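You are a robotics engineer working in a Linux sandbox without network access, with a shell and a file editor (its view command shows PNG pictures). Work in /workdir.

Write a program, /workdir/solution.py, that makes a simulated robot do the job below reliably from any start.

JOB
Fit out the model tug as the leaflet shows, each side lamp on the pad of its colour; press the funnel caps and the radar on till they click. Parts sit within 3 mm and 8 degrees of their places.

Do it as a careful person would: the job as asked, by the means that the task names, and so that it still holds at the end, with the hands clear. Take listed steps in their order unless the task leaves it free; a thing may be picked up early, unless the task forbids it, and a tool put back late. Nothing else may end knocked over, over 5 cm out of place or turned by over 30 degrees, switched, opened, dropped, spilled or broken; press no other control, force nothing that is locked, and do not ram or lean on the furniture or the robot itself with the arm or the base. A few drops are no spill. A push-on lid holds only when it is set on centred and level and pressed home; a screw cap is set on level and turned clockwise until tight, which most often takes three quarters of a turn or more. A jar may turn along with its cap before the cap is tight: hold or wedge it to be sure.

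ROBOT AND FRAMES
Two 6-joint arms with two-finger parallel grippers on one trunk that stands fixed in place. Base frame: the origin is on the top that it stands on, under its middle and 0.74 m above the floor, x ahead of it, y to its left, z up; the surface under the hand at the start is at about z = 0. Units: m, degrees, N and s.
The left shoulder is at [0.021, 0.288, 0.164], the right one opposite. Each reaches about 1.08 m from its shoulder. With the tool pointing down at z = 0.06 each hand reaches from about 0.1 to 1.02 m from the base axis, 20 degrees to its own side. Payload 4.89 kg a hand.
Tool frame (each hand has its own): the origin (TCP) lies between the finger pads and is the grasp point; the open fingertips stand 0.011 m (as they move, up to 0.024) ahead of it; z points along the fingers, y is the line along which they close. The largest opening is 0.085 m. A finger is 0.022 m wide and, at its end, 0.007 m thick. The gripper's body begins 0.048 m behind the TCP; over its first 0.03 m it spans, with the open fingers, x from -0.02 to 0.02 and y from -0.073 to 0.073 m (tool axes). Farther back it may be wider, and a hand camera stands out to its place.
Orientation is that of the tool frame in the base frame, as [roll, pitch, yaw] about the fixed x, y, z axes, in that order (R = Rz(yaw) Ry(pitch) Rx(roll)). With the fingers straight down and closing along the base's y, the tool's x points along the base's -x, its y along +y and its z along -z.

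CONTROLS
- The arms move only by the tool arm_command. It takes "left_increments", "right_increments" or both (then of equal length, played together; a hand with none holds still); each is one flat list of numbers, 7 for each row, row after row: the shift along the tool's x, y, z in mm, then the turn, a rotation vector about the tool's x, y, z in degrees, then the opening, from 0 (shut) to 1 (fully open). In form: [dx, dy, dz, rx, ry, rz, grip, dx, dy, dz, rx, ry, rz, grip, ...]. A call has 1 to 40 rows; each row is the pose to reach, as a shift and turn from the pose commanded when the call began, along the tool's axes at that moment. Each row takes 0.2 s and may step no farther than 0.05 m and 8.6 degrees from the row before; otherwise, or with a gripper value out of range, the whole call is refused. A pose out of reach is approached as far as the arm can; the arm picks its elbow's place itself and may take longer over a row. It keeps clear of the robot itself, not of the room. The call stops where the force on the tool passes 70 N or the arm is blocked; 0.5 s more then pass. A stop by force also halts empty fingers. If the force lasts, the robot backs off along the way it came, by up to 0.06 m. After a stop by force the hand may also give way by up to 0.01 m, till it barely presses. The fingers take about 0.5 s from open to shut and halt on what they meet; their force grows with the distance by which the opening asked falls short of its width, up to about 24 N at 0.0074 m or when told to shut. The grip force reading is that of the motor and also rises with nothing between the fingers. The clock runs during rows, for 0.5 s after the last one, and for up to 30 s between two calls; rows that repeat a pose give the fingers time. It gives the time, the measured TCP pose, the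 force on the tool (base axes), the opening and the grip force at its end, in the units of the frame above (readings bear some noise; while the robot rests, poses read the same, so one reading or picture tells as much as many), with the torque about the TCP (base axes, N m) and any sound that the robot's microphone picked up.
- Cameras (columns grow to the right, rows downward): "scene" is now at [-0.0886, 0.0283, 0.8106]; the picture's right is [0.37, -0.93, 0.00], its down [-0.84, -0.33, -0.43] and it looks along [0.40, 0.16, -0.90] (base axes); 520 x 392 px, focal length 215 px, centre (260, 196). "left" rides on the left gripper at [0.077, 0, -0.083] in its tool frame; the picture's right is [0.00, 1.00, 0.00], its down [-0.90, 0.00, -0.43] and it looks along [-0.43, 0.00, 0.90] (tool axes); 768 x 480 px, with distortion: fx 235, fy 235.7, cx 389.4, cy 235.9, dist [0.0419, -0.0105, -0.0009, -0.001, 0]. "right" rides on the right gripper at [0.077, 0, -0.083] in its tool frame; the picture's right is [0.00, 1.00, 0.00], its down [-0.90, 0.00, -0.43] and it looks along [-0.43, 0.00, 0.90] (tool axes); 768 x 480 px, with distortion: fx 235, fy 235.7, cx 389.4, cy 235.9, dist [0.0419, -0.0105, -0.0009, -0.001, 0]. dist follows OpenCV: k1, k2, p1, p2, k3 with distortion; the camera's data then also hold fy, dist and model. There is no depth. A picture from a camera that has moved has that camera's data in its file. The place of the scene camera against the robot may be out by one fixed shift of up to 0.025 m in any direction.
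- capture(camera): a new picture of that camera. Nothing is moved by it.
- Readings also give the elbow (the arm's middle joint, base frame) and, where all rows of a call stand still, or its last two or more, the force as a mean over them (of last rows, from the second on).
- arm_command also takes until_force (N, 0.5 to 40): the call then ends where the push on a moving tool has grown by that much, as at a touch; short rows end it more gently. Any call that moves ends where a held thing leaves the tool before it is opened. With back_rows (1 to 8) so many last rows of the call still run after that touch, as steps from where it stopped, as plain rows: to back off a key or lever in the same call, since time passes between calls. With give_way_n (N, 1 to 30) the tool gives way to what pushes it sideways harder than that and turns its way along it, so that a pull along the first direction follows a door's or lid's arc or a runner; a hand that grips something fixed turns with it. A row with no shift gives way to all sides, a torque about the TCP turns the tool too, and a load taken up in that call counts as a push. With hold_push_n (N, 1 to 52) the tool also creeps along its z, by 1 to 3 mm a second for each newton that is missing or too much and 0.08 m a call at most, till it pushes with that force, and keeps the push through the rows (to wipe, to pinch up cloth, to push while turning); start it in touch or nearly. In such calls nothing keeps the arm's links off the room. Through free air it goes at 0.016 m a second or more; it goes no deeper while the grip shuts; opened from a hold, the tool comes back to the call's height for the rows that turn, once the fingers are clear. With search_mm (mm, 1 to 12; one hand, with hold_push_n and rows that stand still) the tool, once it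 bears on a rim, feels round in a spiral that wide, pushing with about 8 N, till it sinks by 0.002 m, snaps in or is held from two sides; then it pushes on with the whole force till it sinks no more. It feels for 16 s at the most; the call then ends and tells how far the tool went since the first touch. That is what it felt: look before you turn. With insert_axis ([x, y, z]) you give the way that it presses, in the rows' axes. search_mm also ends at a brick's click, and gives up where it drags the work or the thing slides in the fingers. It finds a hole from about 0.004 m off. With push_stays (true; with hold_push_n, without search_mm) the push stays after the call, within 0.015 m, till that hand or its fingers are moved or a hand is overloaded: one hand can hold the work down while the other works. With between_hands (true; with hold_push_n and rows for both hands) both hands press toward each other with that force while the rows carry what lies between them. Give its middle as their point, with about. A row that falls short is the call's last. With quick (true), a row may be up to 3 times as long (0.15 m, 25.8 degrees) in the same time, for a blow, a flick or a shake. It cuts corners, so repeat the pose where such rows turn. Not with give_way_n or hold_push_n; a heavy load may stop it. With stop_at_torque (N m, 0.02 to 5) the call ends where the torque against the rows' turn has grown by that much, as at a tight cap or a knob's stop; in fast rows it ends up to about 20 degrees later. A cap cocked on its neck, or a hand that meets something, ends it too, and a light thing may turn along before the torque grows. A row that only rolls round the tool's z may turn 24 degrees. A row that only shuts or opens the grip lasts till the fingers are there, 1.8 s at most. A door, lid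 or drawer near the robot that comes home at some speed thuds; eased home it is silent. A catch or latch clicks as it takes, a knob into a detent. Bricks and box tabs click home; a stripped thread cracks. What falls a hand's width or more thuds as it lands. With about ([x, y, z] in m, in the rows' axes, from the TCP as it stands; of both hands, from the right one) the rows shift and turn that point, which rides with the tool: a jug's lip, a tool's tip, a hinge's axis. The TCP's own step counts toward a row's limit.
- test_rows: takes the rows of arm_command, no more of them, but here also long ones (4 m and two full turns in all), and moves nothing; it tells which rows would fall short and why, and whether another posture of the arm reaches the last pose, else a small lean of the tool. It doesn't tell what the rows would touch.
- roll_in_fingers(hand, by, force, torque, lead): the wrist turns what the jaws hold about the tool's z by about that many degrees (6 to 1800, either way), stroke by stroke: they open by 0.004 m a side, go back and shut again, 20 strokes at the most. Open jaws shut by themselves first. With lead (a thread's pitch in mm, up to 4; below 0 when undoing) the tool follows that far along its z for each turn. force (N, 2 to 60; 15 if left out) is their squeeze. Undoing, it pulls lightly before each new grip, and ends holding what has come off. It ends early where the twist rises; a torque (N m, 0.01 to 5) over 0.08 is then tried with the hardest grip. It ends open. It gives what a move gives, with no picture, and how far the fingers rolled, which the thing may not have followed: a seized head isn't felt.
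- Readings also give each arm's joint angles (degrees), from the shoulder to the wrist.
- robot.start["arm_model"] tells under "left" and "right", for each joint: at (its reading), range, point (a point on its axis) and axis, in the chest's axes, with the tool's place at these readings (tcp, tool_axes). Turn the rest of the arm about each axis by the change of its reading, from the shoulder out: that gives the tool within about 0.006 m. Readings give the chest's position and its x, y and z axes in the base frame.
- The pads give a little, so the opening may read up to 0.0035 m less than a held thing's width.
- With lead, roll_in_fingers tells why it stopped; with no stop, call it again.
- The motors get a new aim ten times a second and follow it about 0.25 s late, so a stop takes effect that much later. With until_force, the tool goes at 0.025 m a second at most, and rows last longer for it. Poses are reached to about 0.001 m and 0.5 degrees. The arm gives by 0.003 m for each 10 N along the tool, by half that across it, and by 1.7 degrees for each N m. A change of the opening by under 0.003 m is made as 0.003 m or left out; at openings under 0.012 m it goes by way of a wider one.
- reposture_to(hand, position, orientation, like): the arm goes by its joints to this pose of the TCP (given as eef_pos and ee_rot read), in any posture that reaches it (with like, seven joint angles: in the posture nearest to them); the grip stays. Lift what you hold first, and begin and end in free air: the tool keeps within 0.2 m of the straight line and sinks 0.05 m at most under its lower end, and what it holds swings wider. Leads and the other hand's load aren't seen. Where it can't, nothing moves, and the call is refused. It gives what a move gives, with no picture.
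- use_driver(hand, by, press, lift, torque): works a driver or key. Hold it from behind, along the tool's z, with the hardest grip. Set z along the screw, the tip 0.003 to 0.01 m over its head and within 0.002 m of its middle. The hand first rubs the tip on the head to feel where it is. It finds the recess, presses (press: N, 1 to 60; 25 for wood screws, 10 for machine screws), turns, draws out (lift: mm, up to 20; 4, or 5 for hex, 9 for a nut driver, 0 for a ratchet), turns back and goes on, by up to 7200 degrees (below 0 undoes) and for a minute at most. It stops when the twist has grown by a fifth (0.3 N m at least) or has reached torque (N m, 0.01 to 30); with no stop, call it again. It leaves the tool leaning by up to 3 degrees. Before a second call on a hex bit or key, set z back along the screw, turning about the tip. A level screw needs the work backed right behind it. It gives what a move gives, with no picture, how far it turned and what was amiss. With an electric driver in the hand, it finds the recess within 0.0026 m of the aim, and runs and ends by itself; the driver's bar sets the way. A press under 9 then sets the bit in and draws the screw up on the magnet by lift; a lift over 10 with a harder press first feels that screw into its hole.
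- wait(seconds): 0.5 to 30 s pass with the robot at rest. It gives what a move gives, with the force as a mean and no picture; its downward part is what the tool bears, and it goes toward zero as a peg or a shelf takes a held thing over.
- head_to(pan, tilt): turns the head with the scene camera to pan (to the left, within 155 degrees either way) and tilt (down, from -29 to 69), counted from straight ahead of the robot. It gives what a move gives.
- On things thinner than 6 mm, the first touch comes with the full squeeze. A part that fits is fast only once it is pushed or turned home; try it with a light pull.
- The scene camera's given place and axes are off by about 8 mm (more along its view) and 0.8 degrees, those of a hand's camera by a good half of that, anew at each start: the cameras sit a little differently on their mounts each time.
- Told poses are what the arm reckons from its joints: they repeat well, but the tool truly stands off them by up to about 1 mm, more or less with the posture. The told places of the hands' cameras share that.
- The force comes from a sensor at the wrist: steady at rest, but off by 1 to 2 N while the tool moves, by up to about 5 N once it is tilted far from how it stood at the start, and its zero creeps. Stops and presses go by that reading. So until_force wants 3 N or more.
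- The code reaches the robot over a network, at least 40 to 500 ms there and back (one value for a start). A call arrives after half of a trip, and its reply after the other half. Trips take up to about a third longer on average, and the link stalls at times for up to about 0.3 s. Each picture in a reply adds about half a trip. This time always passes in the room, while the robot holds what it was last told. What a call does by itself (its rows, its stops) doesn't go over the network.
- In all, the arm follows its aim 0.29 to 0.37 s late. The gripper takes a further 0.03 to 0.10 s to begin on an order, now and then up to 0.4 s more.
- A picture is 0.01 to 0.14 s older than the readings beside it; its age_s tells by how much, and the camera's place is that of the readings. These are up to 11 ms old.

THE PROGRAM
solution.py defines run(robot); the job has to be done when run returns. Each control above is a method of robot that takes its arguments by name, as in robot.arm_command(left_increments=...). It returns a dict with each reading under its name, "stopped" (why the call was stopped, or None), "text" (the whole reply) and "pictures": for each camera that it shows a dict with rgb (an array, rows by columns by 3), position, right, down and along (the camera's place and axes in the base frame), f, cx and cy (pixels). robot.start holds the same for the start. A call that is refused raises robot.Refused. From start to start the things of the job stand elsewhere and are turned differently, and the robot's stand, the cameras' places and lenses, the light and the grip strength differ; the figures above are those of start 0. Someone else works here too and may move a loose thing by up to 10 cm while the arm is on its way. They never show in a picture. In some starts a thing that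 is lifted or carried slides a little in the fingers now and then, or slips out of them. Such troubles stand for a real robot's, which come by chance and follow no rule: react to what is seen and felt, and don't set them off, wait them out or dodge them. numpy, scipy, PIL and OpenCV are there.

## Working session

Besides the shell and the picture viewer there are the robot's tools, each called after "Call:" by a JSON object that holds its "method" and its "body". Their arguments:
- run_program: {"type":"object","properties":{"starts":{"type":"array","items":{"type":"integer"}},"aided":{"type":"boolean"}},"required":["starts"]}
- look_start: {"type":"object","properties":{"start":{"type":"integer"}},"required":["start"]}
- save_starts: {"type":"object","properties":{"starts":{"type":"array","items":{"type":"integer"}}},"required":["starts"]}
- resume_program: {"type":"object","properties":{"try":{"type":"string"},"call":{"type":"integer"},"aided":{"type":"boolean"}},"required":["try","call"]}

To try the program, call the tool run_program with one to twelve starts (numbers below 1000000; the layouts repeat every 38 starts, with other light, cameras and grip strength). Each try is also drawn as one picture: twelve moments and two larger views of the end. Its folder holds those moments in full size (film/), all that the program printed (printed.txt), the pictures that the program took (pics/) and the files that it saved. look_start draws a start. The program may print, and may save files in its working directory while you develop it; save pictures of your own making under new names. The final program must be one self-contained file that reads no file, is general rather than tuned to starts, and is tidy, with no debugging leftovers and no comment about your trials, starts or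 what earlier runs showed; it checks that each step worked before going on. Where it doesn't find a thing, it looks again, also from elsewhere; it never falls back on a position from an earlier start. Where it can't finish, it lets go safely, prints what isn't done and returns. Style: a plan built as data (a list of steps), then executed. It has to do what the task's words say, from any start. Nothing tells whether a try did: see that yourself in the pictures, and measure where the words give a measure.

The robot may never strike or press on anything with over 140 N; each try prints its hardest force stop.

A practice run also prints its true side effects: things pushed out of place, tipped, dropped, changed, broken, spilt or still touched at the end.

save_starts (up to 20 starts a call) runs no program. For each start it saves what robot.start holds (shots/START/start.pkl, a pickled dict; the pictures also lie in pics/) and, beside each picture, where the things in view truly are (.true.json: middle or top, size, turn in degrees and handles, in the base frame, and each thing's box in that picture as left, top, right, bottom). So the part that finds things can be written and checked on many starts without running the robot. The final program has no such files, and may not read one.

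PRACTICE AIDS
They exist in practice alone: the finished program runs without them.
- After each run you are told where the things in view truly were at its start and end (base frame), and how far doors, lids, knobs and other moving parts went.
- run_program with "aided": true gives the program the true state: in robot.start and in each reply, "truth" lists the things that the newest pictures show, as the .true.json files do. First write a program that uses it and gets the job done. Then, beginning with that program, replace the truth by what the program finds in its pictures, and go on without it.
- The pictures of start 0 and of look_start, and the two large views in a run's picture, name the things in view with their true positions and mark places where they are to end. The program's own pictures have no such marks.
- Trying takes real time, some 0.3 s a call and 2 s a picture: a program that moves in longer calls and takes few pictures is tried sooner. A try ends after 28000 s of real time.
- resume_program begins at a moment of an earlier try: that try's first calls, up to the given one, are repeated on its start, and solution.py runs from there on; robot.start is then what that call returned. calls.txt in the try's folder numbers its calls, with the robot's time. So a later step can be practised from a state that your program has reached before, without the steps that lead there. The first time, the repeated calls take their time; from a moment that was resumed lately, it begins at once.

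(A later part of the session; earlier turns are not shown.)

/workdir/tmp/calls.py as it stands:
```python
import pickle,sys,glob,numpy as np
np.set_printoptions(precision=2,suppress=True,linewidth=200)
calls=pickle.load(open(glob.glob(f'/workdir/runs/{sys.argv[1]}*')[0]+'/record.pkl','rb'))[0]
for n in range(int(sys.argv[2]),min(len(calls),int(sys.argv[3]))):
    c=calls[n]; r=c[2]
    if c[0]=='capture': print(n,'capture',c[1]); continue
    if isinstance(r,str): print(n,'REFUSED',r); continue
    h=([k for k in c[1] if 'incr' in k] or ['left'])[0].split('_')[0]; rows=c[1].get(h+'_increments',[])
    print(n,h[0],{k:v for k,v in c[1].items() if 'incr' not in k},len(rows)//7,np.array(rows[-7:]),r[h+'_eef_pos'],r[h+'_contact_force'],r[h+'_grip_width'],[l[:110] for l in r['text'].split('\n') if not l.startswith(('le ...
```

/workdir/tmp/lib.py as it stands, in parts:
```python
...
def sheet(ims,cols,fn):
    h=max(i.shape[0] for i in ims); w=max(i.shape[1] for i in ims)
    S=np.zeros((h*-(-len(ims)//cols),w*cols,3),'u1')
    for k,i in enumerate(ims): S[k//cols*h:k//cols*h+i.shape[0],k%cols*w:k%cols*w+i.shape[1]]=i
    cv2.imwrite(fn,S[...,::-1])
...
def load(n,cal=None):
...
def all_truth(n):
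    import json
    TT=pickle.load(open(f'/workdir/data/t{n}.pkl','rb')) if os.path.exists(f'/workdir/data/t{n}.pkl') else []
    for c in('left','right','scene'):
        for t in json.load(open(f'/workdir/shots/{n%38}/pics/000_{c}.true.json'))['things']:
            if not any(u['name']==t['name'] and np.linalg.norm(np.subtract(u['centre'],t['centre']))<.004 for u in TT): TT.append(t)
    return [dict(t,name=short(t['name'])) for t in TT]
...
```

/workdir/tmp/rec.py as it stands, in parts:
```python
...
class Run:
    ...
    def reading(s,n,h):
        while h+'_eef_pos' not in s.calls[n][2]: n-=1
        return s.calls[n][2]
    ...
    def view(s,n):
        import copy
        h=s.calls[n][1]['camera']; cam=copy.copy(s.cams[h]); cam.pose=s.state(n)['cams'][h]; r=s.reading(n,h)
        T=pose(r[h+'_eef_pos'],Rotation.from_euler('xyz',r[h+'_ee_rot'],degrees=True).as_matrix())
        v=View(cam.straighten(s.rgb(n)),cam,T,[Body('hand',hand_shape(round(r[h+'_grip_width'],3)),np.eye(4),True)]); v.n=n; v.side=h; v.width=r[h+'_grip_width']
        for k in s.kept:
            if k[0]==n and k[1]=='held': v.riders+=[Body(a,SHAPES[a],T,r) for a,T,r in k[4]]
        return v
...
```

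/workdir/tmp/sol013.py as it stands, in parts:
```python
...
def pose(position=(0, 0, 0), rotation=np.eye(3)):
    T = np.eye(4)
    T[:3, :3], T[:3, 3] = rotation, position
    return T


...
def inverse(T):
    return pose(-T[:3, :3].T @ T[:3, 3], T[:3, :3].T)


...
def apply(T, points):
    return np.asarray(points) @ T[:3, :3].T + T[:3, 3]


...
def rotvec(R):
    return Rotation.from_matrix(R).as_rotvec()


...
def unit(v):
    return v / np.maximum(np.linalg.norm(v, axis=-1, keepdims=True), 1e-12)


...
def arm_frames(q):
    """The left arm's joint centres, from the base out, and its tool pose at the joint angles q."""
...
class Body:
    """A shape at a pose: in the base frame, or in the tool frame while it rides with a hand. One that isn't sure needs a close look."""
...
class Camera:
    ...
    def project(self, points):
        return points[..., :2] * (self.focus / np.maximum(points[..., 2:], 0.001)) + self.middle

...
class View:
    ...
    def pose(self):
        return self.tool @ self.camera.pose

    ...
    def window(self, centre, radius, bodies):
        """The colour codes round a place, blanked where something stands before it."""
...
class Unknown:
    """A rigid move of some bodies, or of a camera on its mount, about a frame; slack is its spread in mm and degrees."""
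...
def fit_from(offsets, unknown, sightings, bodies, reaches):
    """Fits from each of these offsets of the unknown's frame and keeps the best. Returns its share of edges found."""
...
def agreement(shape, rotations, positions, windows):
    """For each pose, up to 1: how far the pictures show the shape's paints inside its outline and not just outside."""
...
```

Call:
{"method": "resume_program", "body": {"try": "013_start53", "call": 170}}

```text
start 53: the program ran to its end; ended at 313 s after 0 calls; force stops 0; side effects: bollard is still touched; bollard is still touched; picture: runs/014_start53/film.png
truly, at the start (base frame, m): tug hull middle [0.199, 0.119, 0.046], turned -69.0 degrees; deckhouse middle [0.437, 0.383, 0.027], turned 1.0 degrees; wheelhouse middle [0.419, 0.207, 0.027], turned 68.0 degrees; funnel middle [0.161, -0.128, 0.011], turned 90.0 degrees; funnel middle [0.295, -0.279, 0.032], turned 88.0 degrees; wheelhouse roof middle [0.33, 0.349, 0.019], turned -90.0 degrees; mast middle [0.451, 0.103, 0.039], turned 97.0 degrees; searchlight middle [0.217, -0.226, 0.021], turned 176.0 degrees; red side lamp middle [0.47, -0.213, 0.018], turned -39.0 degrees; green side lamp middle [0.392, -0.121, 0.018], turned -2.0 degrees; towing winch middle [0.409, 0.473, 0.024], turned 30.0 degrees; work boat middle [0.409, 0.289, 0.017], turned 149.0 degrees; capstan middle [0.276, -0.11, 0.021], turned 12.0 degrees; bollard middle [0.407, 0.125, 0.018], turned 108.0 degrees; bollard middle [0.367, -0.052, 0.018], turned 161.0 degrees; bollard middle [0.362, -0.181, 0.018], turned -179.0 degrees
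truly, at the end (base frame, m): tug hull middle [0.172, 0.115, 0.043], turned -80.0 degrees; deckhouse middle [0.437, 0.383, 0.027], turned 1.0 degrees; wheelhouse middle [0.419, 0.207, 0.027], turned 68.0 degrees; funnel middle [0.161, -0.128, 0.011], turned 90.0 degrees; funnel middle [0.295, -0.279, 0.032], turned 88.0 degrees; wheelhouse roof middle [0.33, 0.349, 0.019], turned -90.0 degrees; mast middle [0.451, 0.103, 0.039], turned 97.0 degrees; searchlight middle [0.217, -0.226, 0.021], turned 176.0 degrees; red side lamp middle [0.47, -0.213, 0.018], turned -39.0 degrees; green side lamp middle [0.392, -0.121, 0.018], turned -2.0 degrees; towing winch middle [0.409, 0.473, 0.024], turned 30.0 degrees; work boat middle [0.147, 0.225, 0.08], turned 100.0 degrees; capstan middle [0.191, -0.023, 0.085], turned -2.0 degrees; bollard middle [0.16, 0.003, 0.079], turned 139.0 degrees; bollard middle [0.212, 0.013, 0.086], turned 169.0 degrees; bollard middle [0.161, 0.264, 0.083], turned -95.0 degrees
clock: 312.9
left_eef_pos: [0.4458, 0.4661, 0.2167]
left_ee_rot: [-179.2, -3.9, 149.6]
left_contact_force: [0.3, -0.5, -0.1]
left_torque: [0.05, 0.03, -0.01]
left_grip_width: 0.0852
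left_grip_force: 0.1
left_joint angles: [-25.2, -12.7, 0.0, 119.9, 104.3, 92.7, -55.5]
left_elbow: [-0.022, 0.3742, 0.5793]
right_eef_pos: [0.1729, -0.1513, 0.6846]
right_ee_rot: [-179.9, 0.1, 179.9]
right_contact_force: [-0.5, -0.1, 0.0]
right_torque: [0.03, -0.08, 0.02]
right_grip_width: 0.0848
right_grip_force: 0.0
right_joint angles: [40.0, -4.9, 0.0, 35.0, 30.0, 90.1, 40.1]
right_elbow: [0.027, -0.438, 0.5869]
left joints allow a turn about the tool's z of: [120.0, -230.0]
the left upper arm leant on something, up to 78 N
chest position: [-0.0, -0.0001, 0.164]
chest axes: [[1.0, 0.0, 0.0003], [0.0, 1.0, 0.0006], [-0.0003, -0.0006, 1.0]]
head pan, tilt: [12.9, 64.8]
hardest press of base, trunk or arm so far: 64 N
stops so far: 7
stopped in row 3 (left hand): the arm was blocked (upper arm on something outside); the commanded pose is now the measured one
{'left_eef_pos': [0.4458, 0.4661, 0.2167], 'left_ee_rot': [-179.2, -3.9, 149.6], 'left_joint angles': [-25.2, -12.7, 0.0, 119.9, 104.3, 92.7, -55.5], 'right_eef_pos': [0.1729, -0.1513, 0.6846], 'right_ee_rot': [-179.9, 0.1, 179.9], 'right_joint angles': [40.0, -4.9, 0.0, 35.0, 30.0, 90.1, 40.1], "left joints allow a turn about the tool's z of": [120.0, -230.0]}
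```

Call:
{"method": "resume_program", "body": {"try": "013_start44", "call": 296}}

```text
start 44: the program ran to its end; ended at 516 s after 0 calls; force stops 0; side effects: none; picture: runs/015_start44/film.png
truly, at the start (base frame, m): tug hull middle [0.209, 0.042, 0.044], turned 123.0 degrees; deckhouse middle [0.21, 0.322, 0.027], turned -163.0 degrees; wheelhouse middle [0.225, 0.458, 0.024], turned 177.0 degrees; funnel middle [0.227, -0.177, 0.032], turned -90.0 degrees; funnel middle [0.196, -0.233, 0.032], turned -145.0 degrees; wheelhouse roof middle [0.417, 0.205, 0.019], turned -179.0 degrees; mast middle [0.387, 0.128, 0.039], turned -103.0 degrees; red side lamp middle [0.484, 0.033, 0.01], turned -58.0 degrees; green side lamp middle [0.447, -0.304, 0.018], turned -157.0 degrees; towing winch middle [0.348, 0.424, 0.024], turned 4.0 degrees; work boat middle [0.453, 0.34, 0.017], turned -114.0 degrees; capstan middle [0.388, -0.325, 0.021], turned 163.0 degrees; bollard middle [0.306, -0.199, 0.018], turned -169.0 degrees; bollard middle [0.492, -0.139, 0.007], turned -89.0 degrees; bollard middle [0.38, -0.192, 0.018], turned -174.0 degrees; bollard middle [0.458, 0.134, 0.018], turned 176.0 degrees
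truly, at the end (base frame, m): tug hull middle [0.209, 0.042, 0.044], turned 123.0 degrees; deckhouse middle [0.195, 0.061, 0.091], turned 123.0 degrees; wheelhouse middle [0.225, 0.458, 0.024], turned 177.0 degrees; funnel middle [0.227, 0.037, 0.125], turned -66.0 degrees; wheelhouse roof middle [0.417, 0.205, 0.019], turned -179.0 degrees; mast middle [0.387, 0.128, 0.039], turned -103.0 degrees; searchlight middle [0.175, -0.313, 0.007], turned 176.0 degrees; red side lamp middle [0.484, 0.033, 0.01], turned -58.0 degrees; green side lamp middle [0.447, -0.304, 0.018], turned -157.0 degrees; towing winch middle [0.243, -0.013, 0.09], turned -57.0 degrees; work boat middle [0.269, -0.051, 0.085], turned -57.0 degrees; capstan middle [0.131, 0.16, 0.082], turned -144.0 degrees; bollard middle [0.27, -0.093, 0.085], turned -161.0 degrees; bollard middle [0.171, 0.148, 0.081], turned 21.0 degrees; bollard middle [0.307, -0.07, 0.087], turned -154.0 degrees; bollard middle [0.126, 0.118, 0.079], turned 165.0 degrees
clock: 515.6
left_eef_pos: [0.1726, 0.1508, 0.6844]
left_ee_rot: [179.6, -0.1, -179.9]
left_contact_force: [0.0, -0.1, 0.2]
left_torque: [0.01, 0.0, -0.02]
left_grip_width: 0.0853
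left_grip_force: 0.1
left_joint angles: [40.2, -4.7, 0.0, 34.7, 29.7, 90.2, 40.3]
left_elbow: [0.0289, 0.4371, 0.588]
right_eef_pos: [0.233, 0.4552, 0.1085]
right_ee_rot: [179.7, -4.8, -179.3]
right_contact_force: [1.3, 0.1, 0.3]
right_torque: [-0.01, 0.18, 0.02]
right_grip_width: 0.0853
right_grip_force: 0.0
right_joint angles: [68.9, 68.1, 0.0, 17.5, 84.1, 85.4, 68.2]
right_elbow: [0.195, -0.0489, 0.322]
right hand out of reach, approached as far as the arm can: row 15 (row 15: the arm would meet the robot's body; short by 0.006 m and 1.0 degrees)
right joints allow a turn about the tool's z of: [100.0, -240.0]
chest position: [-0.0, -0.0002, 0.1641]
chest axes: [[1.0, 0.0, 0.0], [0.0, 1.0, 0.0], [0.0, 0.0, 1.0]]
head pan, tilt: [4.1, 66.2]
{'left_eef_pos': [0.1726, 0.1508, 0.6844], 'left_ee_rot': [179.6, -0.1, -179.9], 'left_joint angles': [40.2, -4.7, 0.0, 34.7, 29.7, 90.2, 40.3], 'right_eef_pos': [0.233, 0.4552, 0.1085], 'right_ee_rot': [179.7, -4.8, -179.3], 'right_joint angles': [68.9, 68.1, 0.0, 17.5, 84.1, 85.4, 68.2], "right joints allow a turn about the tool's z of": [100.0, -240.0]}
```

Call:
{"method": "resume_program", "body": {"try": "013_start0", "call": 292}}

```text
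start 0: the program ran to its end; ended at 568 s after 0 calls; force stops 0; side effects: none; picture: runs/016_start0/film.png
truly, at the start (base frame, m): tug hull middle [0.265, 0.105, 0.046], turned -90.0 degrees; wheelhouse middle [0.42, 0.4, 0.027], turned 121.0 degrees; funnel middle [0.144, 0.001, 0.024], turned 57.0 degrees; funnel middle [0.205, -0.274, 0.032], turned 25.0 degrees; wheelhouse roof middle [0.33, 0.349, 0.019], turned -90.0 degrees; mast middle [0.426, -0.08, 0.039], turned 93.0 degrees; red side lamp middle [0.34, 0.041, 0.018], turned 175.0 degrees; green side lamp middle [0.339, -0.195, 0.018], turned 112.0 degrees; towing winch middle [0.461, 0.249, 0.024], turned -68.0 degrees; work boat middle [0.44, 0.322, 0.017], turned 76.0 degrees; capstan middle [0.28, -0.236, 0.021], turned -153.0 degrees; bollard middle [0.492, 0.117, 0.007], turned -71.0 degrees; bollard middle [0.487, -0.085, 0.01], turned 88.0 degrees; bollard middle [0.426, -0.042, 0.018], turned -16.0 degrees; bollard middle [0.391, -0.075, 0.018], turned -32.0 degrees; funnel cap middle [0.229, -0.114, 0.016], turned 134.0 degrees
truly, at the end (base frame, m): tug hull middle [0.265, 0.105, 0.046], turned -90.0 degrees; deckhouse middle [0.171, 0.502, 0.023], turned -87.0 degrees; wheelhouse middle [0.42, 0.4, 0.027], turned 121.0 degrees; funnel middle [0.205, -0.274, 0.032], turned 25.0 degrees; wheelhouse roof middle [0.33, 0.349, 0.019], turned -90.0 degrees; mast middle [0.426, -0.08, 0.039], turned 93.0 degrees; red side lamp middle [0.34, 0.041, 0.018], turned 175.0 degrees; green side lamp middle [0.339, -0.195, 0.018], turned 112.0 degrees; towing winch middle [0.265, 0.171, 0.09], turned -89.0 degrees; work boat middle [0.265, 0.217, 0.083], turned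 90.0 degrees; bollard middle [0.238, -0.003, 0.084], turned -131.0 degrees; bollard middle [0.287, 0.253, 0.084], turned 129.0 degrees; bollard middle [0.292, -0.003, 0.084], turned -54.0 degrees; bollard middle [0.243, 0.253, 0.084], turned 26.0 degrees; funnel cap middle [0.344, -0.276, 0.016], turned 116.0 degrees; radar middle [0.405, 0.1, 0.016], turned -144.0 degrees
clock: 568.4
left_eef_pos: [0.1728, 0.1505, 0.6843]
left_ee_rot: [180.0, -0.1, -180.0]
left_contact_force: [0.1, -0.1, -0.2]
left_torque: [0.01, 0.01, 0.01]
left_grip_width: 0.0851
left_grip_force: 0.1
left_joint angles: [39.9, -5.0, 0.0, 35.1, 30.0, 89.9, 39.9]
left_elbow: [0.0269, 0.438, 0.5871]
right_eef_pos: [0.202, 0.5362, 0.1194]
right_ee_rot: [165.8, 19.6, -91.6]
right_contact_force: [-0.6, 1.5, 1.4]
right_torque: [-0.27, -0.12, 0.05]
right_grip_width: 0.0691
right_grip_force: 0.1
right_joint angles: [68.6, 70.0, 0.0, 19.0, 102.6, 70.0, -19.9]
right_elbow: [0.1989, -0.0463, 0.3098]
right hand out of reach, approached as far as the arm can: row 14 (row 14: the arm would meet the robot's body; short by 0.012 m and 1.0 degrees)
right joints allow a turn about the tool's z of: [190.0, -150.0]
chest position: [-0.0001, -0.0, 0.164]
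chest axes: [[1.0, 0.0001, 0.0], [-0.0001, 1.0, 0.0], [0.0, 0.0, 1.0]]
head pan, tilt: [21.7, 64.4]
{'left_eef_pos': [0.1728, 0.1505, 0.6843], 'left_ee_rot': [180.0, -0.1, -180.0], 'left_joint angles': [39.9, -5.0, 0.0, 35.1, 30.0, 89.9, 39.9], 'right_eef_pos': [0.202, 0.5362, 0.1194], 'right_ee_rot': [165.8, 19.6, -91.6], 'right_joint angles': [68.6, 70.0, 0.0, 19.0, 102.6, 70.0, -19.9], "right joints allow a turn about the tool's z of": [190.0, -150.0]}
```

```bash
cd /workdir && export OMP_NUM_THREADS=1 && cat > tmp/t.py <<'E'
exec(open('/workdir/tmp/rec.py').read())
R=Run('013_start53')
ims=[]
for n in [n for n,c in enumerate(R.calls[:46]) if c[0]=='capture']:
    v=R.view(n); other='left' if v.side=='right' else 'right'; sd=SIDES[other]
    q=np.array(R.reading(n,other)[other+'_joint angles'])[[0,1,3,4,5,6]]
    J=arm_frames(q)[0]*(1,sd,1)
    P=apply(inverse(v.pose),J[1]); 
    uv=v.camera.project(P); print(n,v.side,uv,P)
for n in (54,71):
    v=R.view(n); q=np.array(R.reading(n,'left')['left_joint angles'])[[0,1,3,4,5,6]]; J=arm_frames(q)[0]; d=unit(J[1]-J[0])
    T=pose(J[0],np.c_[np.cross(UP,d),UP,d]); 
    im=(255*(v.rgb/255.)**.7).astype('u1')
    for r,col in((60,(255,0,255)),(78,(0,255,0))):
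      for h in (80,134,200):
        P=apply(inverse(v.pose)@T,np.array([(r*np.cos(a),r*np.sin(a),h) for a in np.linspace(0,6.283,90)])*MM)
        for p in v.camera.project(P[P[:,2]>.02]): cv2.circle(im,tuple(int(x) for x in p),1,col,-1)
    ims.append(im)
sheet(ims,2,'tmp/o.png')
E
python3 tmp/t.py
```

```text
5 right [626.75  47.45] [ 0.47 -0.37  0.48]
6 left [158.85  47.36] [-0.47 -0.38  0.5 ]
8 left [-1494.25  -759.37] [-0.42 -0.22  0.05]
10 left [-109011.22  -76101.78] [-0.45 -0.31 -0.08]
12 left [-5005.35 -5601.16] [-0.42 -0.45  0.02]
14 left [-157903.   -110561.38] [-0.64 -0.45 -0.02]
16 left [-1312.52  -606.78] [-0.67 -0.33  0.1 ]
18 left [-60.56 716.44] [-0.46  0.49  0.25]
20 left [-10.22 665.58] [-0.33  0.35  0.2 ]
23 left [  35392.71 -165894.3 ] [ 0.14 -0.68 -0.1 ]
25 left [  21931.59 -131847.07] [ 0.09 -0.54 -0.11]
28 right [ 2841.19 -1050.58] [ 0.42 -0.22  0.04]
30 right [110004.65 -75041.54] [ 0.45 -0.31 -0.09]
32 right [ 16272.79 -16967.06] [ 0.41 -0.45  0.01]
34 right [ 158308.4  -110149.55] [ 0.64 -0.45 -0.03]
36 right [2357.2  -708.84] [ 0.68 -0.32  0.08]
38 right [873.66 770.39] [0.45 0.5  0.23]
40 right [824.59 715.81] [0.32 0.36 0.18]
43 right [ -35232.32 -165977.49] [-0.15 -0.68 -0.1 ]
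45 right [ -21344.17 -131496.48] [-0.09 -0.54 -0.12]
```

View /workdir/runs/013_start53/film/11_313s.png

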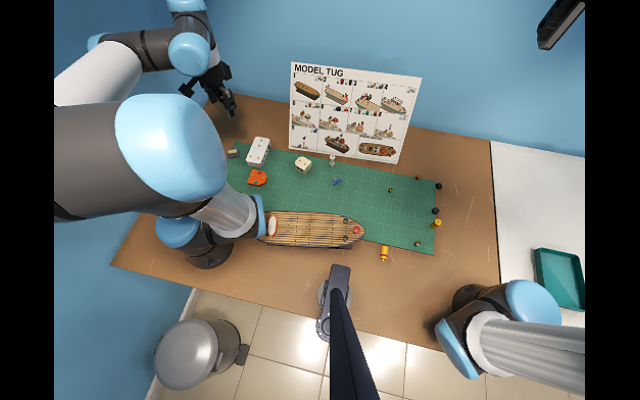

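```bash
cd /workdir && export OMP_NUM_THREADS=1 && cat > tmp/t.py <<'E'
exec(open('/workdir/tmp/rec.py').read())
R=Run('013_start53')
ims=[]
for n,hand in ((5,'left'),(6,'right'),(71,'left'),(23,'left')):
    v=R.view(n); q=np.array(R.reading(n,hand)[hand+'_joint angles'])[[0,1,3,4,5,6]]; J=arm_frames(q)[0]*(1,SIDES[hand],1); d=unit(J[1]-J[0])
    T=pose(J[0],np.c_[np.cross(UP,d),UP,d]); 
    c=v.camera.project(apply(inverse(v.pose),J[1])); c=np.clip(c,(100,80),(668,400)); box=(c[0]-100,c[1]-80); s=4
    im=cv2.warpAffine((255*(v.rgb/255.)**.6).astype('u1'),np.array([[s,0,-box[0]*s],[0,s,-box[1]*s]],float),(800,640),flags=cv2.INTER_CUBIC)
    for r,col in((60,(255,0,255)),(78,(0,255,0))):
      for h in (80,200):
        P=apply(inverse(v.pose)@T,np.array([(r*np.cos(a),r*np.sin(a),h) for a in np.linspace(0,6.283,90)])*MM)
        for p in (v.camera.project(P[P[:,2]>.02])-box)*s: cv2.circle(im,tuple(int(x) for x in p),2,col,-1)
    ims.append(im)
sheet(ims,2,'tmp/o.png')
E
python3 tmp/t.py
```

```text
Traceback (most recent call last):
  File "/workdir/tmp/t.py", line 5, in <module>
    v=R.view(n); q=np.array(R.reading(n,hand)[hand+'_joint angles'])[[0,1,3,4,5,6]]; J=arm_frames(q)[0]*(1,SIDES[hand],1); d=unit(J[1]-J[0])
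  File "<string>", line 20, in view
  File "/workdir/src/d_hand.py", line 27, in hand_shape
    ("black", box((-7.5, 7.5), (y + 7, y + 13), (tip - 5, tip - 40)) + link(7.5, (*inner, 6), (*outer, 6.5))),
              ~~~^^^^^^^^^^^^^^^^^^^^^^^^^^^^^^^^^^^^^^^^^^^^^^^^^^^
TypeError: 'tuple' object is not callable
```

View /workdir/tmp/o.png

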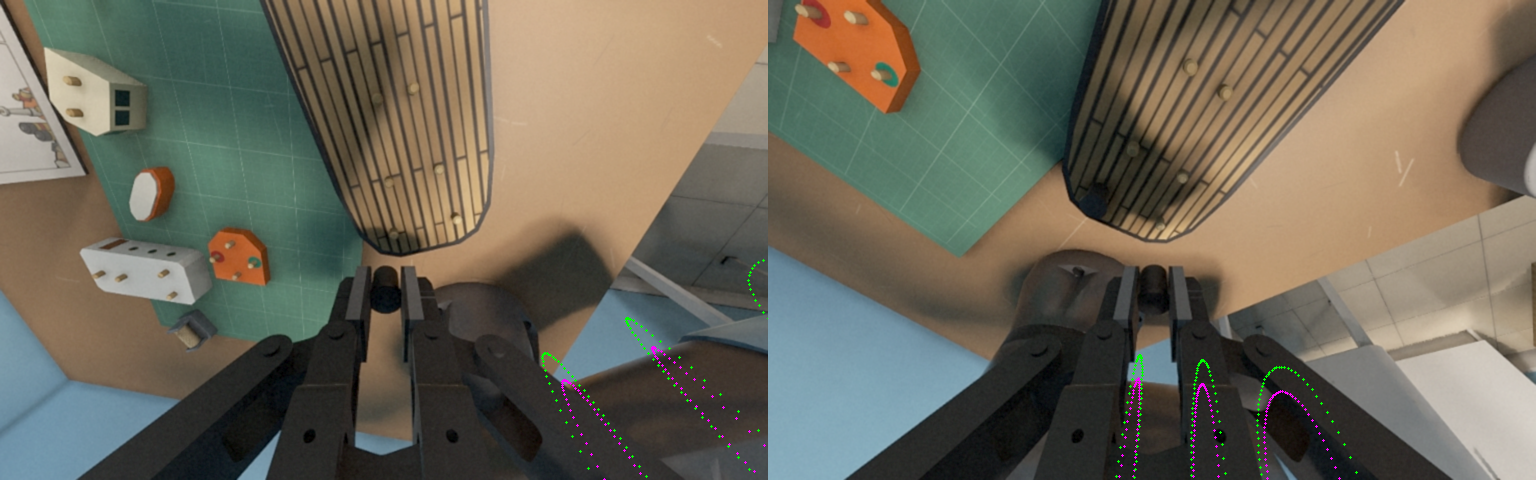

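```bash
cd /workdir && export OMP_NUM_THREADS=1 && python3 - <<'E'
import glob,os,cv2,numpy as np
d='runs/013_start0'
caps=[int(l.split()[0]) for l in open(d+'/calls.txt') if 'capture' in l]
files=sorted((f for f in glob.glob(d+'/pics/*.png') if '/000_' not in f),key=lambda f:int(os.path.basename(f).split('_')[0]))
m=dict(zip(caps,files)); print([c for c in caps if 220<c<292])
ims=[(255*(cv2.imread(m[n])/255.)**.7).astype('u1') for n in (232,236,[c for c in caps if c>220][0],[c for c in caps if c<289][-1])]
cv2.imwrite('tmp/o.png',np.vstack([np.hstack(ims[:2]),np.hstack(ims[2:])]))
E
python3 - <<'E'
import json,glob
import numpy as np
for n in range(38):
    T=[]
    for c in('left','right','scene'):
        for t in json.load(open(f'/workdir/shots/{n}/pics/000_{c}.true.json'))['things']:
            if not any(u['name']==t['name'] and np.linalg.norm(np.subtract(u['centre'],t['centre']))<.004 for u in T): T.append(t)
    print(n,[(t['name'][:12],[round(x*1000) for x in t['centre']],round(np.hypot(t['centre'][0]-.06,abs(t['centre'][1])-.42)*1000),t.get('turn', t.get('yaw'))) for t in T if np.hypot(t['centre'][0]-.06,abs(t['centre'][1])-.42)<.2 and 'leaf' not in t['name']], 'no deckhouse' if not any(t['name']=='deckhouse' for t in T) else '')
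print(T[0])
E
```

```text
[222, 225, 227, 232, 236, 241, 243, 245, 247, 249, 251, 253, 256, 258, 261, 263, 265, 267, 269, 271, 273, 276, 278, 281, 286, 288]
0 [] no deckhouse
1 [('deckhouse', [203, 357, 27], 156, 63.0), ('capstan', [209, -394, 21], 151, 176.0)] 
2 [('deckhouse', [229, 418, 27], 169, 71.0), ('capstan', [224, -310, 21], 197, 85.0)] 
3 [('deckhouse', [231, 432, 27], 171, -171.0)] 
4 [('deckhouse', [189, 318, 26], 164, 10.0), ('towing winch', [222, 401, 24], 163, 68.0)] 
5 [] 
6 [('deckhouse', [210, 322, 27], 179, -163.0)] 
7 [('deckhouse', [210, 355, 27], 163, 91.0)] 
8 [('capstan', [220, -356, 10], 172, 27.0)] 
9 [('capstan', [119, -229, 10], 200, 88.0)] 
10 [('deckhouse', [190, 273, 26], 196, -96.0)] 
11 [('work boat', [159, 358, 17], 117, 2.0)] 
12 [('deckhouse', [135, 283, 26], 156, 36.0), ('capstan', [121, -270, 10], 162, -83.0)] 
13 [('deckhouse', [183, 423, 25], 123, 68.0)] 
14 [('deckhouse', [182, 310, 25], 164, 13.0), ('searchlight', [230, -434, 21], 171, -131.0)] 
15 [] 
16 [('deckhouse', [240, 350, 27], 193, -90.0), ('wheelhouse', [241, 460, 24], 185, 22.0), ('capstan', [202, -324, 21], 171, 136.0)] 
17 [('deckhouse', [213, 312, 27], 187, 19.0), ('searchlight', [175, -387, 7], 120, -87.0), ('capstan', [227, -397, 21], 169, -90.0)] 
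18 [('deckhouse', [213, 304, 27], 192, -87.0), ('funnel', [200, -332, 32], 165, 178.0)] 
19 [('wheelhouse r', [187, 347, 17], 146, -163.0)] 
20 [('deckhouse', [213, 497, 26], 171, 68.0)] 
21 [('deckhouse', [241, 405, 25], 182, 102.0), ('searchlight', [242, -355, 21], 193, 169.0)] 
22 [('deckhouse', [157, 246, 27], 199, -170.0), ('wheelhouse r', [193, 365, 19], 144, -145.0), ('searchlight', [189, -381, 21], 135, -179.0), ('capstan', [119, -287, 10], 145, -66.0)] 
23 [('deckhouse', [208, 339, 27], 169, -167.0)] 
24 [('deckhouse', [192, 337, 26], 156, -64.0)] 
25 [('deckhouse', [219, 443, 25], 161, 131.0)] 
26 [('deckhouse', [198, 381, 25], 143, -99.0)] 
27 [('deckhouse', [228, 359, 27], 179, -124.0)] 
28 [('deckhouse', [180, 296, 25], 173, -108.0), ('funnel', [239, -418, 32], 179, -5.0), ('capstan', [167, -364, 10], 121, 92.0)] 
29 [('deckhouse', [191, 321, 26], 164, 59.0)] 
30 [('capstan', [202, -324, 21], 171, 38.0)] 
31 [] 
32 [] 
33 [] no deckhouse
34 [('work boat', [190, 390, 17], 133, 28.0)] 
35 [('deckhouse', [223, 349, 27], 178, -74.0)] 
36 [('deckhouse', [220, 421, 27], 160, -104.0)] 
37 [('deckhouse', [186, 293, 26], 179, 149.0), ('funnel', [159, -249, 11], 198, 90.0), ('funnel', [158, -335, 11], 130, 88.0), ('capstan', [255, -407, 21], 195, 142.0)] 
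{'name': 'tug hull', 'centre': [0.265, -0.045, 0.046], 'size': [0.343, 0.109, 0.075], 'yaw': -90.0, 'tilt': 0, 'foot_top_z': [0.008, 0.083], 'box': [239, 34, 498, 132]}
```

View /workdir/tmp/o.png

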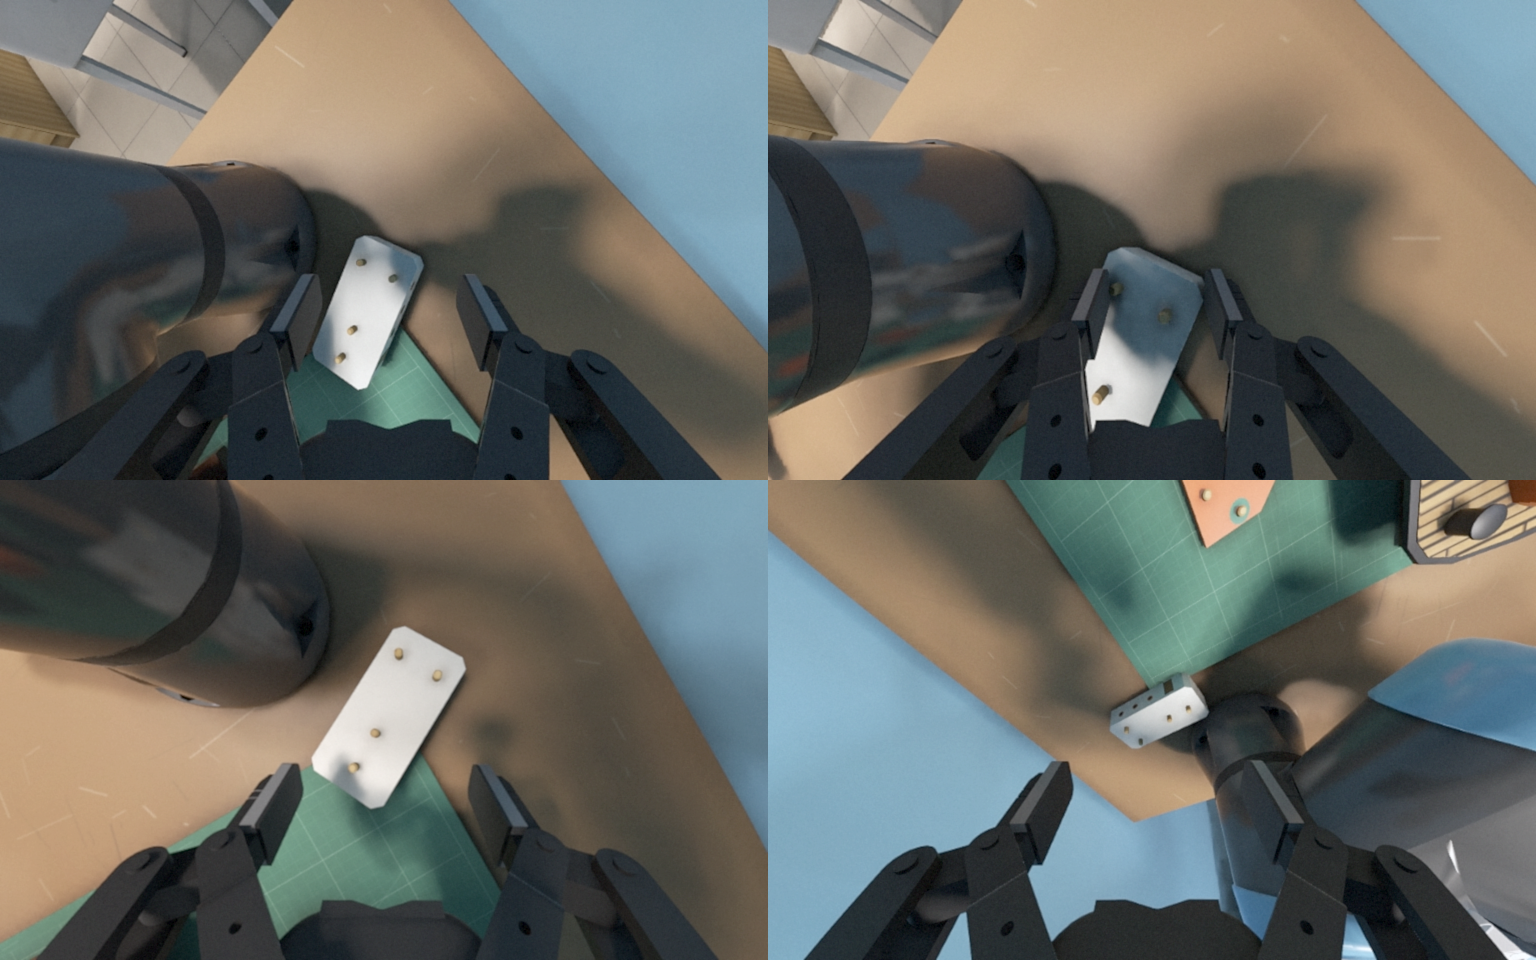

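```bash
cd /workdir && export OMP_NUM_THREADS=1 && grep -v " held \| hull \|lined\|at grasp\|STEP" runs/013_start44/log.txt | cut -c1-170 | sed -n 1,200p | sed 's/Step(part=//; s/seat=.*click=[A-Za-z]*)//' | sed -n 12,50p; echo; grep -v " held \| hull \|lined\|at grasp\|STEP" runs/013_start0/log.txt | cut -c1-170 | sed 's/Step(part=//; s/seat=.*click=[A-Za-z]*)//' | sed -n 10,52p; python3 tmp/calls.py 013_start42 311 316 | cut -c1-120
```

```text
80 143s confirm 1.18 [0.3 0.6 -0.0 -0.0 -0.0 -0.0]
83 149s width 0.00 15.80 [0.2 0.3 0.0]
85 152s move 'bollard',  final right at [459. 135.  18.] w16 tilt0 lean0>3 sure=False
91 161s inspect bollard 0 None None
91 161s move 'bollard',  final right at [428.  80.  19.] w16 tilt0 lean0>3 sure=True
94 169s confirm 1.30 [0.2 0.6 -1.0 -0.2 -0.2 -0.1]
97 174s width 15.60 15.80 [-0.1 0.2 1.2]
106 187s lowered True [-0.7 0.7 -1.1] [1.1 -0.6 2.2] False
109 190s check 0.89
109 190s move 'bollard',  aside right at [ 492. -139.    8.] w16 tilt83 lean0>7 sure=True
111 196s confirm 1.15 [-0.2 0.1 0.1 -0.0 -0.4 0.4]
114 202s width 16.10 15.87 [0.2 0.1 0.1]
122 214s move 'bollard',  aside right at [ 397. -105.   17.] w16 tilt90 lean55>35 sure=False
128 224s inspect bollard 1.10 [-1.4 2.1 -0.3 5.0 -0.8 61.5] 85.12
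128 224s move 'bollard',  aside right at [ 396. -105.   15.] w16 tilt85 lean50>35 sure=True
131 232s confirm 1.27 [-0.0 0.0 -0.1 0.3 -0.0 -0.0]
134 238s width 16.10 15.80 [2.1 0.7 0.8]
142 252s move 'bollard',  final right at [ 395. -105.   19.] w16 tilt0 lean0>3 sure=True
144 255s confirm 1.25 [0.5 0.7 -1.1 -0.1 0.4 0.0]
147 260s width 15.60 15.80 [0.4 -0.2 0.9]
156 273s lowered True [0.2 0.2 0.5] [0.0 0.0 0.8] False
159 276s check 0.81
159 276s move 'capstan',  final right at [ 389. -325.   21.] w22 tilt0 lean0>2 sure=True
161 281s confirm 1.41 [0.3 0.0 -0.0 -0.0 0.0 -0.3]
164 287s width 21.30 22.00 [0.4 0.3 0.3]
174 302s lowered True [-0.0 0.1 0.4] [0.3 0.0 2.1] False
177 305s check 1.30
177 305s move 'work boat',  final left at [453. 341.  17.] w24 tilt1 lean1>2 sure=False
184 320s inspect work boat 0.90 [-0.3 0.1 0.9 -0.5 0.5 -0.1] 0.36
184 320s move 'work boat',  final left at [453. 340.  18.] w24 tilt0 lean0>2 sure=True
189 333s confirm 1.02 [0.1 0.1 -0.1 0.1 -0.1 -0.0]
192 339s width 23.90 24.00 [-0.5 0.0 0.7]
201 352s lowered True [-0.3 -0.4 -0.7] [-0.7 0.2 1.9] False
204 355s check 1.02
204 355s move 'winch',  final left at [348. 424.  24.] w42 tilt0 lean0>2 sure=False
211 372s inspect winch 0.91 [0.2 0.2 0.6 0.1 -0.2 0.1] 0.54
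211 372s move 'winch',  final left at [348. 424.  24.] w42 tilt1 lean1>2 sure=True
214 379s confirm 0.82 [-0.0 0.0 -0.1 -0.0 -0.2 0.1]
217 384s width 42.10 42.00 [-0.1 -0.2 -0.4]

79 157s check 0.86
79 157s move 'bollard',  final right at [426. -42.  18.] w16 tilt0 lean0>0 sure=True
81 161s confirm 1.13 [-0.2 -0.6 0.0 0.0 -0.0 0.0]
84 167s width 15.70 15.80 [-0.3 0.4 -0.1]
92 178s lowered True [0.2 0.2 -0.1] [-0.1 0.1 1.1] False
95 182s check 0.79
95 182s move 'bollard',  aside right at [491. 117.   6.] w16 tilt82 lean0>8 sure=False
102 198s inspect bollard 0.99 [0.0 0.4 1.2 0.9 1.9 -89.4] 79.77
102 198s move 'bollard',  aside right at [493. 117.   7.] w16 tilt80 lean0>10 sure=True
105 208s confirm 1.10 [-0.1 -0.1 -0.1 -0.3 -0.1 -0.3]
108 214s width 16.00 15.84 [0.1 0.2 0.3]
116 228s move 'bollard',  aside right at [394. -14.  16.] w16 tilt90 lean35>55 sure=False
122 238s inspect bollard 1.08 [-1.6 -1.7 -1.5 -7.2 -3.5 -164.9] 84.63
122 238s move 'bollard',  aside right at [394. -16.  14.] w16 tilt85 lean30>55 sure=True
124 241s confirm 1.25 [-0.0 0.0 -0.0 0.2 -0.3 0.1]
127 247s width 16.00 15.80 [0.4 -0.6 -1.1]
136 264s move 'bollard',  final right at [394. -14.  18.] w16 tilt0 lean0>0 sure=True
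138 267s confirm 1.25 [-0.3 0.1 0.0 -0.4 -0.0 0.2]
141 273s width 15.70 15.80 [0.1 0.1 0.6]
150 286s lowered True [-0.5 0.3 -0.1] [0.2 -0.1 0.9] False
153 289s check 0.83
153 289s move 'capstan',  final right at [ 280. -236.   20.] w22 tilt0 lean0>0 sure=True
155 292s confirm 0.01 [-0.3 -2.3 0.0 -0.0 0.0 0.0]
156 295s move 'capstan',  final right at [ 281. -238.   20.] w22 tilt0 lean0>0 sure=False
163 309s inspect capstan 0 None None
163 309s move 'capstan',  final right at [ 276. -168.   20.] w22 tilt0 lean0>0 sure=True
166 317s confirm 1.28 [0.3 -0.0 0.4 -0.2 0.2 0.1]
169 323s width 21.80 22.00 [0.3 0.4 -0.2]
178 336s lowered True [0.1 0.4 -0.7] [0.4 0.0 0.7] False
181 339s check 1.25
181 339s move 'work boat',  final right at [439. 322.  17.] w24 tilt0 lean0>0 sure=True
183 343s confirm 0.77 [-0.4 0.2 -0.0 0.0 -0.0 -0.3]
186 349s width 24.00 24.00 [0.2 0.0 -0.2]
195 361s lowered False [-0.0 -0.2 -0.7] [-1.2 -1.5 6.6] False
198 365s check 0.95
198 365s move 'winch',  final right at [460. 249.  24.] w42 tilt1 lean1>0 sure=False
204 377s inspect winch 0.74 [-0.6 -0.8 -0.6 -1.4 0.4 -179.9] 1.00
204 377s move 'winch',  final right at [461. 249.  23.] w42 tilt1 lean1>0 sure=True
206 381s confirm 0.70 [-0.1 0.0 0.0 -0.0 0.2 -0.0]
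209 387s width 41.90 42.00 [0.2 0.2 -0.3]
217 399s lowered True [0.7 0.1 1.1] [0.2 -0.5 0.6] False
220 402s check 0.53
220 402s move 'deckhouse',  aside left at [191. 487.  26.] w53 tilt9 lean24>33 sure=False
311 r {'until_force': 6} 3 [-0.37 -0.    3.98  0.    0.    0.    0.89] [0.189, 0.3184, 0.0309] [-0.1, -0.2, 1.0] 0.0764 
312 r {} 2 [0. 0. 0. 0. 0. 0. 0.] [0.189, 0.3183, 0.031] [0.0, -0.6, 1.1] 0.0581 [] 
313 capture {'camera': 'right'}
314 r {} 6 [  6.37   0.06 -68.81   0.     0.     0.     0.  ] [0.1884, 0.3198, 0.1] [-0.2, -1.5, -0.9] 0.0581 [] 
315 r {} 16 [ -24.37 -297.18  -50.8   -16.18    6.24   98.      0.  ] [0.2653, 0.0314, 0.1539] [-0.7, -0.1, -0.5] 0.0581
```

```bash
cd /workdir && export OMP_NUM_THREADS=1 && cat > tmp/t.py <<'E'
exec(open('/workdir/tmp/lib.py').read())
import json
for n in range(38):
    T=all_truth(n); h=[t for t in T if t['name']=='hull'][0]; m=[t for t in T if t['name']=='mat']
    s=''
    if m:
        m=m[0]; M=pose(m['centre'],rot('z',m['yaw'])); H=pose(h['centre'],rot('z',h['yaw']))
        P=apply(inverse(M)@H,np.array([(0,0,0),(-16,15,0),(-16,-15,0),(32,0,0),(-148,22,0),(-148,-22,0),(140,0,0)])*MM)
        s=(np.maximum(np.abs(P[:,0])-.39,np.abs(P[:,1])-.14)*1000).round()
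    print(n,h['centre'],h['yaw'],h['tilt'],s, m and m['centre'])
E
python3 tmp/t.py
```

```text
0 [0.265, 0.105, 0.046] -90.0 0  []
1 [0.2, 0.065, 0.046] 105.0 0  []
2 [0.265, 0.055, 0.046] -90.0 0  []
3 [0.207, 0.023, 0.044] -121.0 3  []
4 [0.265, 0.055, 0.046] -90.0 0  []
5 [0.265, 0.055, 0.046] -90.0 0  []
6 [0.209, 0.042, 0.044] 123.0 3  []
7 [0.268, -0.031, 0.046] -91.0 0  []
8 [0.275, 0.05, 0.046] -91.0 0  []
9 [0.215, 0.055, 0.046] -90.0 0  []
10 [0.192, 0.014, 0.044] -118.0 4  []
11 [0.215, 0.055, 0.046] -90.0 0  []
12 [0.215, 0.005, 0.046] -90.0 0  []
13 [0.265, 0.105, 0.046] -90.0 0  []
14 [0.265, -0.045, 0.046] -90.0 0  []
15 [0.199, 0.119, 0.046] -69.0 6  []
16 [0.242, 0.074, 0.046] -70.0 0  []
17 [0.232, -0.039, 0.046] 89.0 0  []
18 [0.265, 0.055, 0.046] -90.0 0  []
19 [0.215, 0.02, 0.044] 89.0 2  []
20 [0.265, 0.105, 0.046] -90.0 0  []
21 [0.258, 0.044, 0.046] -64.0 0  []
22 [0.215, 0.005, 0.046] -90.0 0  []
23 [0.18, 0.07, 0.042] 91.0 7  []
24 [0.265, -0.045, 0.046] -90.0 0  []
25 [0.268, 0.041, 0.046] -89.0 0  []
26 [0.272, 0.05, 0.046] -91.0 0  []
27 [0.265, 0.005, 0.046] -90.0 0  []
28 [0.22, -0.069, 0.046] -86.0 0  []
29 [0.265, 0.055, 0.046] -90.0 0  []
30 [0.213, 0.13, 0.044] 172.0 1  []
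31 [0.227, 0.069, 0.044] 131.0 2  []
32 [0.265, 0.055, 0.046] -90.0 0  []
33 [0.261, 0.124, 0.046] 94.0 0  []
34 [0.249, 0.064, 0.046] -89.0 0  []
35 [0.265, 0.055, 0.046] -90.0 0  []
36 [0.265, 0.105, 0.046] -90.0 0  []
37 [0.265, -0.045, 0.046] -90.0 0  []
```

```bash
cd /workdir && export OMP_NUM_THREADS=1 && cat > tmp/slip.py <<'E'
exec(open('/workdir/tmp/rec.py').read())
def slid(held,view):
    down=-view.tool[2,:3]; side=np.cross(down,(0,1,0)); 
    offs=[pose((a*down+b*side)*MM,rot('y',c)) for a in (0,2.5,5,7.5) for b in (0,-2.5,2.5) for c in (0,-8,8)]
    u=Unknown([held],pose(held.centre),(1,0.3,1,1,4,1))
    return fit_from(offs,u,[(view,held)],[],(3,2,1.5))
def colours(b,v):
    w=Body(b.name,b.shape,v.tool@b.pose)
    return agreement(b.shape,w.pose[None,:3,:3],w.pose[None,:3,3],[(v,v.window(w.centre,1.3*b.shape.radius+.01,[]))])[0]
for name in sys.argv[1:]:
  R=Run(name); ref=None
  for k in R.kept:
    if k[1]!='held': continue
    n=k[0]; v=R.view(n); v.riders=v.riders[:1]; nm=k[4][0][0]
    if R.calls[n-1][1].get(v.side+'_increments',[1]*7)[:6]==[0]*6 or np.abs(R.calls[n-1][1].get(v.side+'_increments',[1]*7)[:6]).max()<1e-6: ref=k[4][0][1]; tag='grasp'
    else: tag=''
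    b=Body(nm,SHAPES[nm],ref,True); t0=time.time()
    s0=fit([Unknown([b],pose(b.centre),(.2,.2,.2,.5,.7,.5))],[(v,b)],[],(2,1.5)); c0=colours(b,v); p0=b.pose; b.pose=ref
    s1=slid(b,v); c1=colours(b,v)
    print(name[-2:],n,nm,tag,f'{s0:.2f} {s1:.2f} col {c0:.2f} {c1:.2f}',((b.centre-apply(ref,b.shape.centre))*1000).round(1),np.degrees(rotvec(b.pose[:3,:3]@ref[:3,:3].T)).round(1),'<<<' if s1>1.25*s0 else '')
E
python3 tmp/slip.py 013_start42 013_start44 | grep -v grasp
```

```text
42 54 bollard  0.37 0.39 col 0.41 0.41 [ 0.1 -0.  -0.1] [-0.1  0.7  0. ] 
42 56 bollard  0.26 0.26 col 0.23 0.25 [-2.2 -0.1  2.5] [ 0.1 -1.9 -0. ] 
42 71 bollard  0.31 0.32 col 0.20 0.20 [ 0.  -0.1 -0.1] [-0.1  0.  -0. ] 
42 73 bollard  0.26 0.27 col 0.24 0.21 [ 0.  -0.1 -0.1] [ 0.  -0.2 -0. ] 
42 88 bollard  0.28 0.28 col 0.31 0.31 [-0. -0.  0.] [-0.1  0.2  0. ] 
42 90 bollard  0.21 0.22 col 0.22 0.24 [-2.4 -0.   2.5] [ 0. -2.  0.] 
42 111 bollard  0.23 0.30 col 0.54 0.56 [-0.3 -0.1 -0.5] [ 0.   2.1 -0.2] <<<
42 145 bollard  0.20 0.21 col 0.31 0.29 [ 0.  -0.   0.1] [0.2 0.2 0. ] 
42 147 bollard  0.19 0.19 col 0.23 0.27 [-2.6 -0.   2.7] [ 0.1 -3.4  0. ] 
42 182 capstan  0.33 0.35 col 0.62 0.62 [-0.2 -0.   0.2] [-0.1  0.1  0. ] 
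42 184 capstan  0.30 0.32 col 0.67 0.65 [ 0.3  0.  -0.2] [-0.2  0.6  0. ] 
42 251 work boat  0.24 0.24 col 0.70 0.69 [ 0.3  0.1 -0.2] [-0.3  0.4 -0.3] 
42 264 work boat  0.19 0.23 col 0.68 0.64 [0.3 0.  0.2] [-0.6  3.9 -0.4] 
42 266 work boat  0.20 0.23 col 0.70 0.64 [ 0.2 -0.   1.2] [-0.6  4.8 -0.5] 
42 285 winch  0.07 0.23 col 0.17 0.37 [ 0.1 -0.1  4.8] [-0.6 -0.8 -0.2] <<<
42 287 winch  0.09 0.23 col 0.29 0.43 [ 0.  -0.1  4.9] [-0.6 -0.8 -0.2] <<<
42 292 winch  0.09 0.25 col 0.35 0.47 [ 0.1 -0.1  4.9] [-0.5 -0.9 -0.3] <<<
42 316 deckhouse  0.37 0.39 col 0.37 0.40 [0.2 0.1 0.2] [-0.1  0.7 -0.1] 
42 318 deckhouse  0.38 0.39 col 0.41 0.41 [0.2 0.  0.1] [-0.   0.6  0. ] 
42 334 funnel  0.16 0.18 col 0.40 0.35 [-0.9 -0.   1.2] [-0.   0.5  0. ] 
42 336 funnel  0.16 0.18 col 0.39 0.37 [-0.2 -0.1  0.4] [ 0.1  0.5 -0. ] 
42 359 funnel  0.32 0.32 col 0.69 0.71 [ 0.1 -0.  -0.1] [0.  0.2 0.1] 
42 372 funnel  0.20 0.21 col 0.49 0.45 [-0.3 -0.   0.4] [0.3 0.8 0. ] 
42 374 funnel  0.18 0.18 col 0.46 0.43 [-0.2 -0.   0.2] [ 0.1  0.4 -0. ] 
42 396 wheelhouse  0.30 0.32 col 0.12 0.12 [-0.2 -0.   0.3] [ 0.1 -0.6  0. ] 
42 398 wheelhouse  0.35 0.36 col 0.06 0.06 [ 0.1 -0.1  0.1] [ 0.2 -0.2  0.1] 
42 415 funnel cap  0.12 0.21 col 0.40 0.42 [-2.   0.   2.6] [ 0.1  3.6 -0. ] <<<
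42 417 funnel cap  0.11 0.19 col 0.36 0.35 [-1.9  0.   2.5] [0.2 3.7 0. ] <<<
42 434 funnel cap  0.15 0.20 col 0.33 0.38 [-1.9 -0.   2.9] [0.  1.6 0. ] <<<
42 436 funnel cap  0.14 0.14 col 0.27 0.27 [ 0.1  0.1 -0.3] [-0.  -0.8  0. ] 
44 54 bollard  0.22 0.24 col 0.38 0.37 [ 0.2 -0.  -0.4] [-0.  -0.2  0. ] 
44 56 bollard  0.15 0.17 col 0.30 0.28 [-2.8  0.   2.3] [ 0.1 -4.5  0. ] 
44 70 bollard  0.29 0.32 col 0.34 0.32 [ 0.4  0.  -0.7] [-0.1 -0.3  0. ] 
44 72 bollard  0.18 0.23 col 0.17 0.25 [-2.7 -0.   2.3] [ 0.1 -4.3  0. ] <<<
44 101 bollard  0.15 0.18 col 0.27 0.28 [-2.4 -0.   2.4] [-0.1 -1.7 -0. ] 
44 103 bollard  0.12 0.14 col 0.22 0.23 [-2.4  0.   2.5] [-0.  -1.9 -0. ] 
44 118 bollard  0.19 0.30 col 0.53 0.55 [ 0.2  0.  -0.8] [ 0.   3.3 -0.3] <<<
44 138 bollard  0.34 0.38 col 0.58 0.61 [-0.   0.  -0.3] [-0.1 -1.2  0.1] 
44 151 bollard  0.26 0.34 col 0.36 0.34 [ 0.5 -0.  -0.9] [-0.  -0.5  0. ] <<<
44 153 bollard  0.18 0.25 col 0.30 0.30 [-0.  -0.  -0.4] [ 0.2 -1.2 -0. ] <<<
44 171 capstan  0.23 0.25 col 0.41 0.46 [ 0.2  0.  -0.3] [ 0.   0.1 -0. ] 
44 196 work boat  0.25 0.27 col 0.58 0.56 [-0.3 -0.   1.5] [ 0.3  5.8 -0.1] 
44 198 work boat  0.24 0.27 col 0.66 0.67 [-0.4 -0.   0.7] [ 0.4 -0.9  0. ] 
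44 221 winch  0.22 0.23 col 0.31 0.29 [ 0.2  0.  -0.2] [ 0.1 -1.3  0.2] 
44 223 winch  0.21 0.22 col 0.29 0.30 [-0.1 -0.1  0.3] [-0.   0.1  0.1] 
44 248 deckhouse  0.36 0.35 col 0.54 0.54 [0. 0. 0.] [-0.  0.  0.] 
44 250 deckhouse  0.34 0.34 col 0.53 0.51 [ 0.   0.  -0.1] [-0.  0. -0.] 
44 271 funnel  0.25 0.25 col 0.74 0.74 [ 0.  -0.  -0.1] [-0.  -0.2  0. ] 
44 273 funnel  0.23 0.23 col 0.70 0.70 [-0.1  0.   0.1] [-0.2 -0.  -0.1] 
44 287 funnel  0.18 0.18 col 0.43 0.43 [ 0.  -0.1  0. ] [ 0.2 -0.   0. ] 
44 289 funnel  0.13 0.13 col 0.28 0.28 [-0.1 -0.1  0.1] [ 0.  -0.4  0. ] 
```

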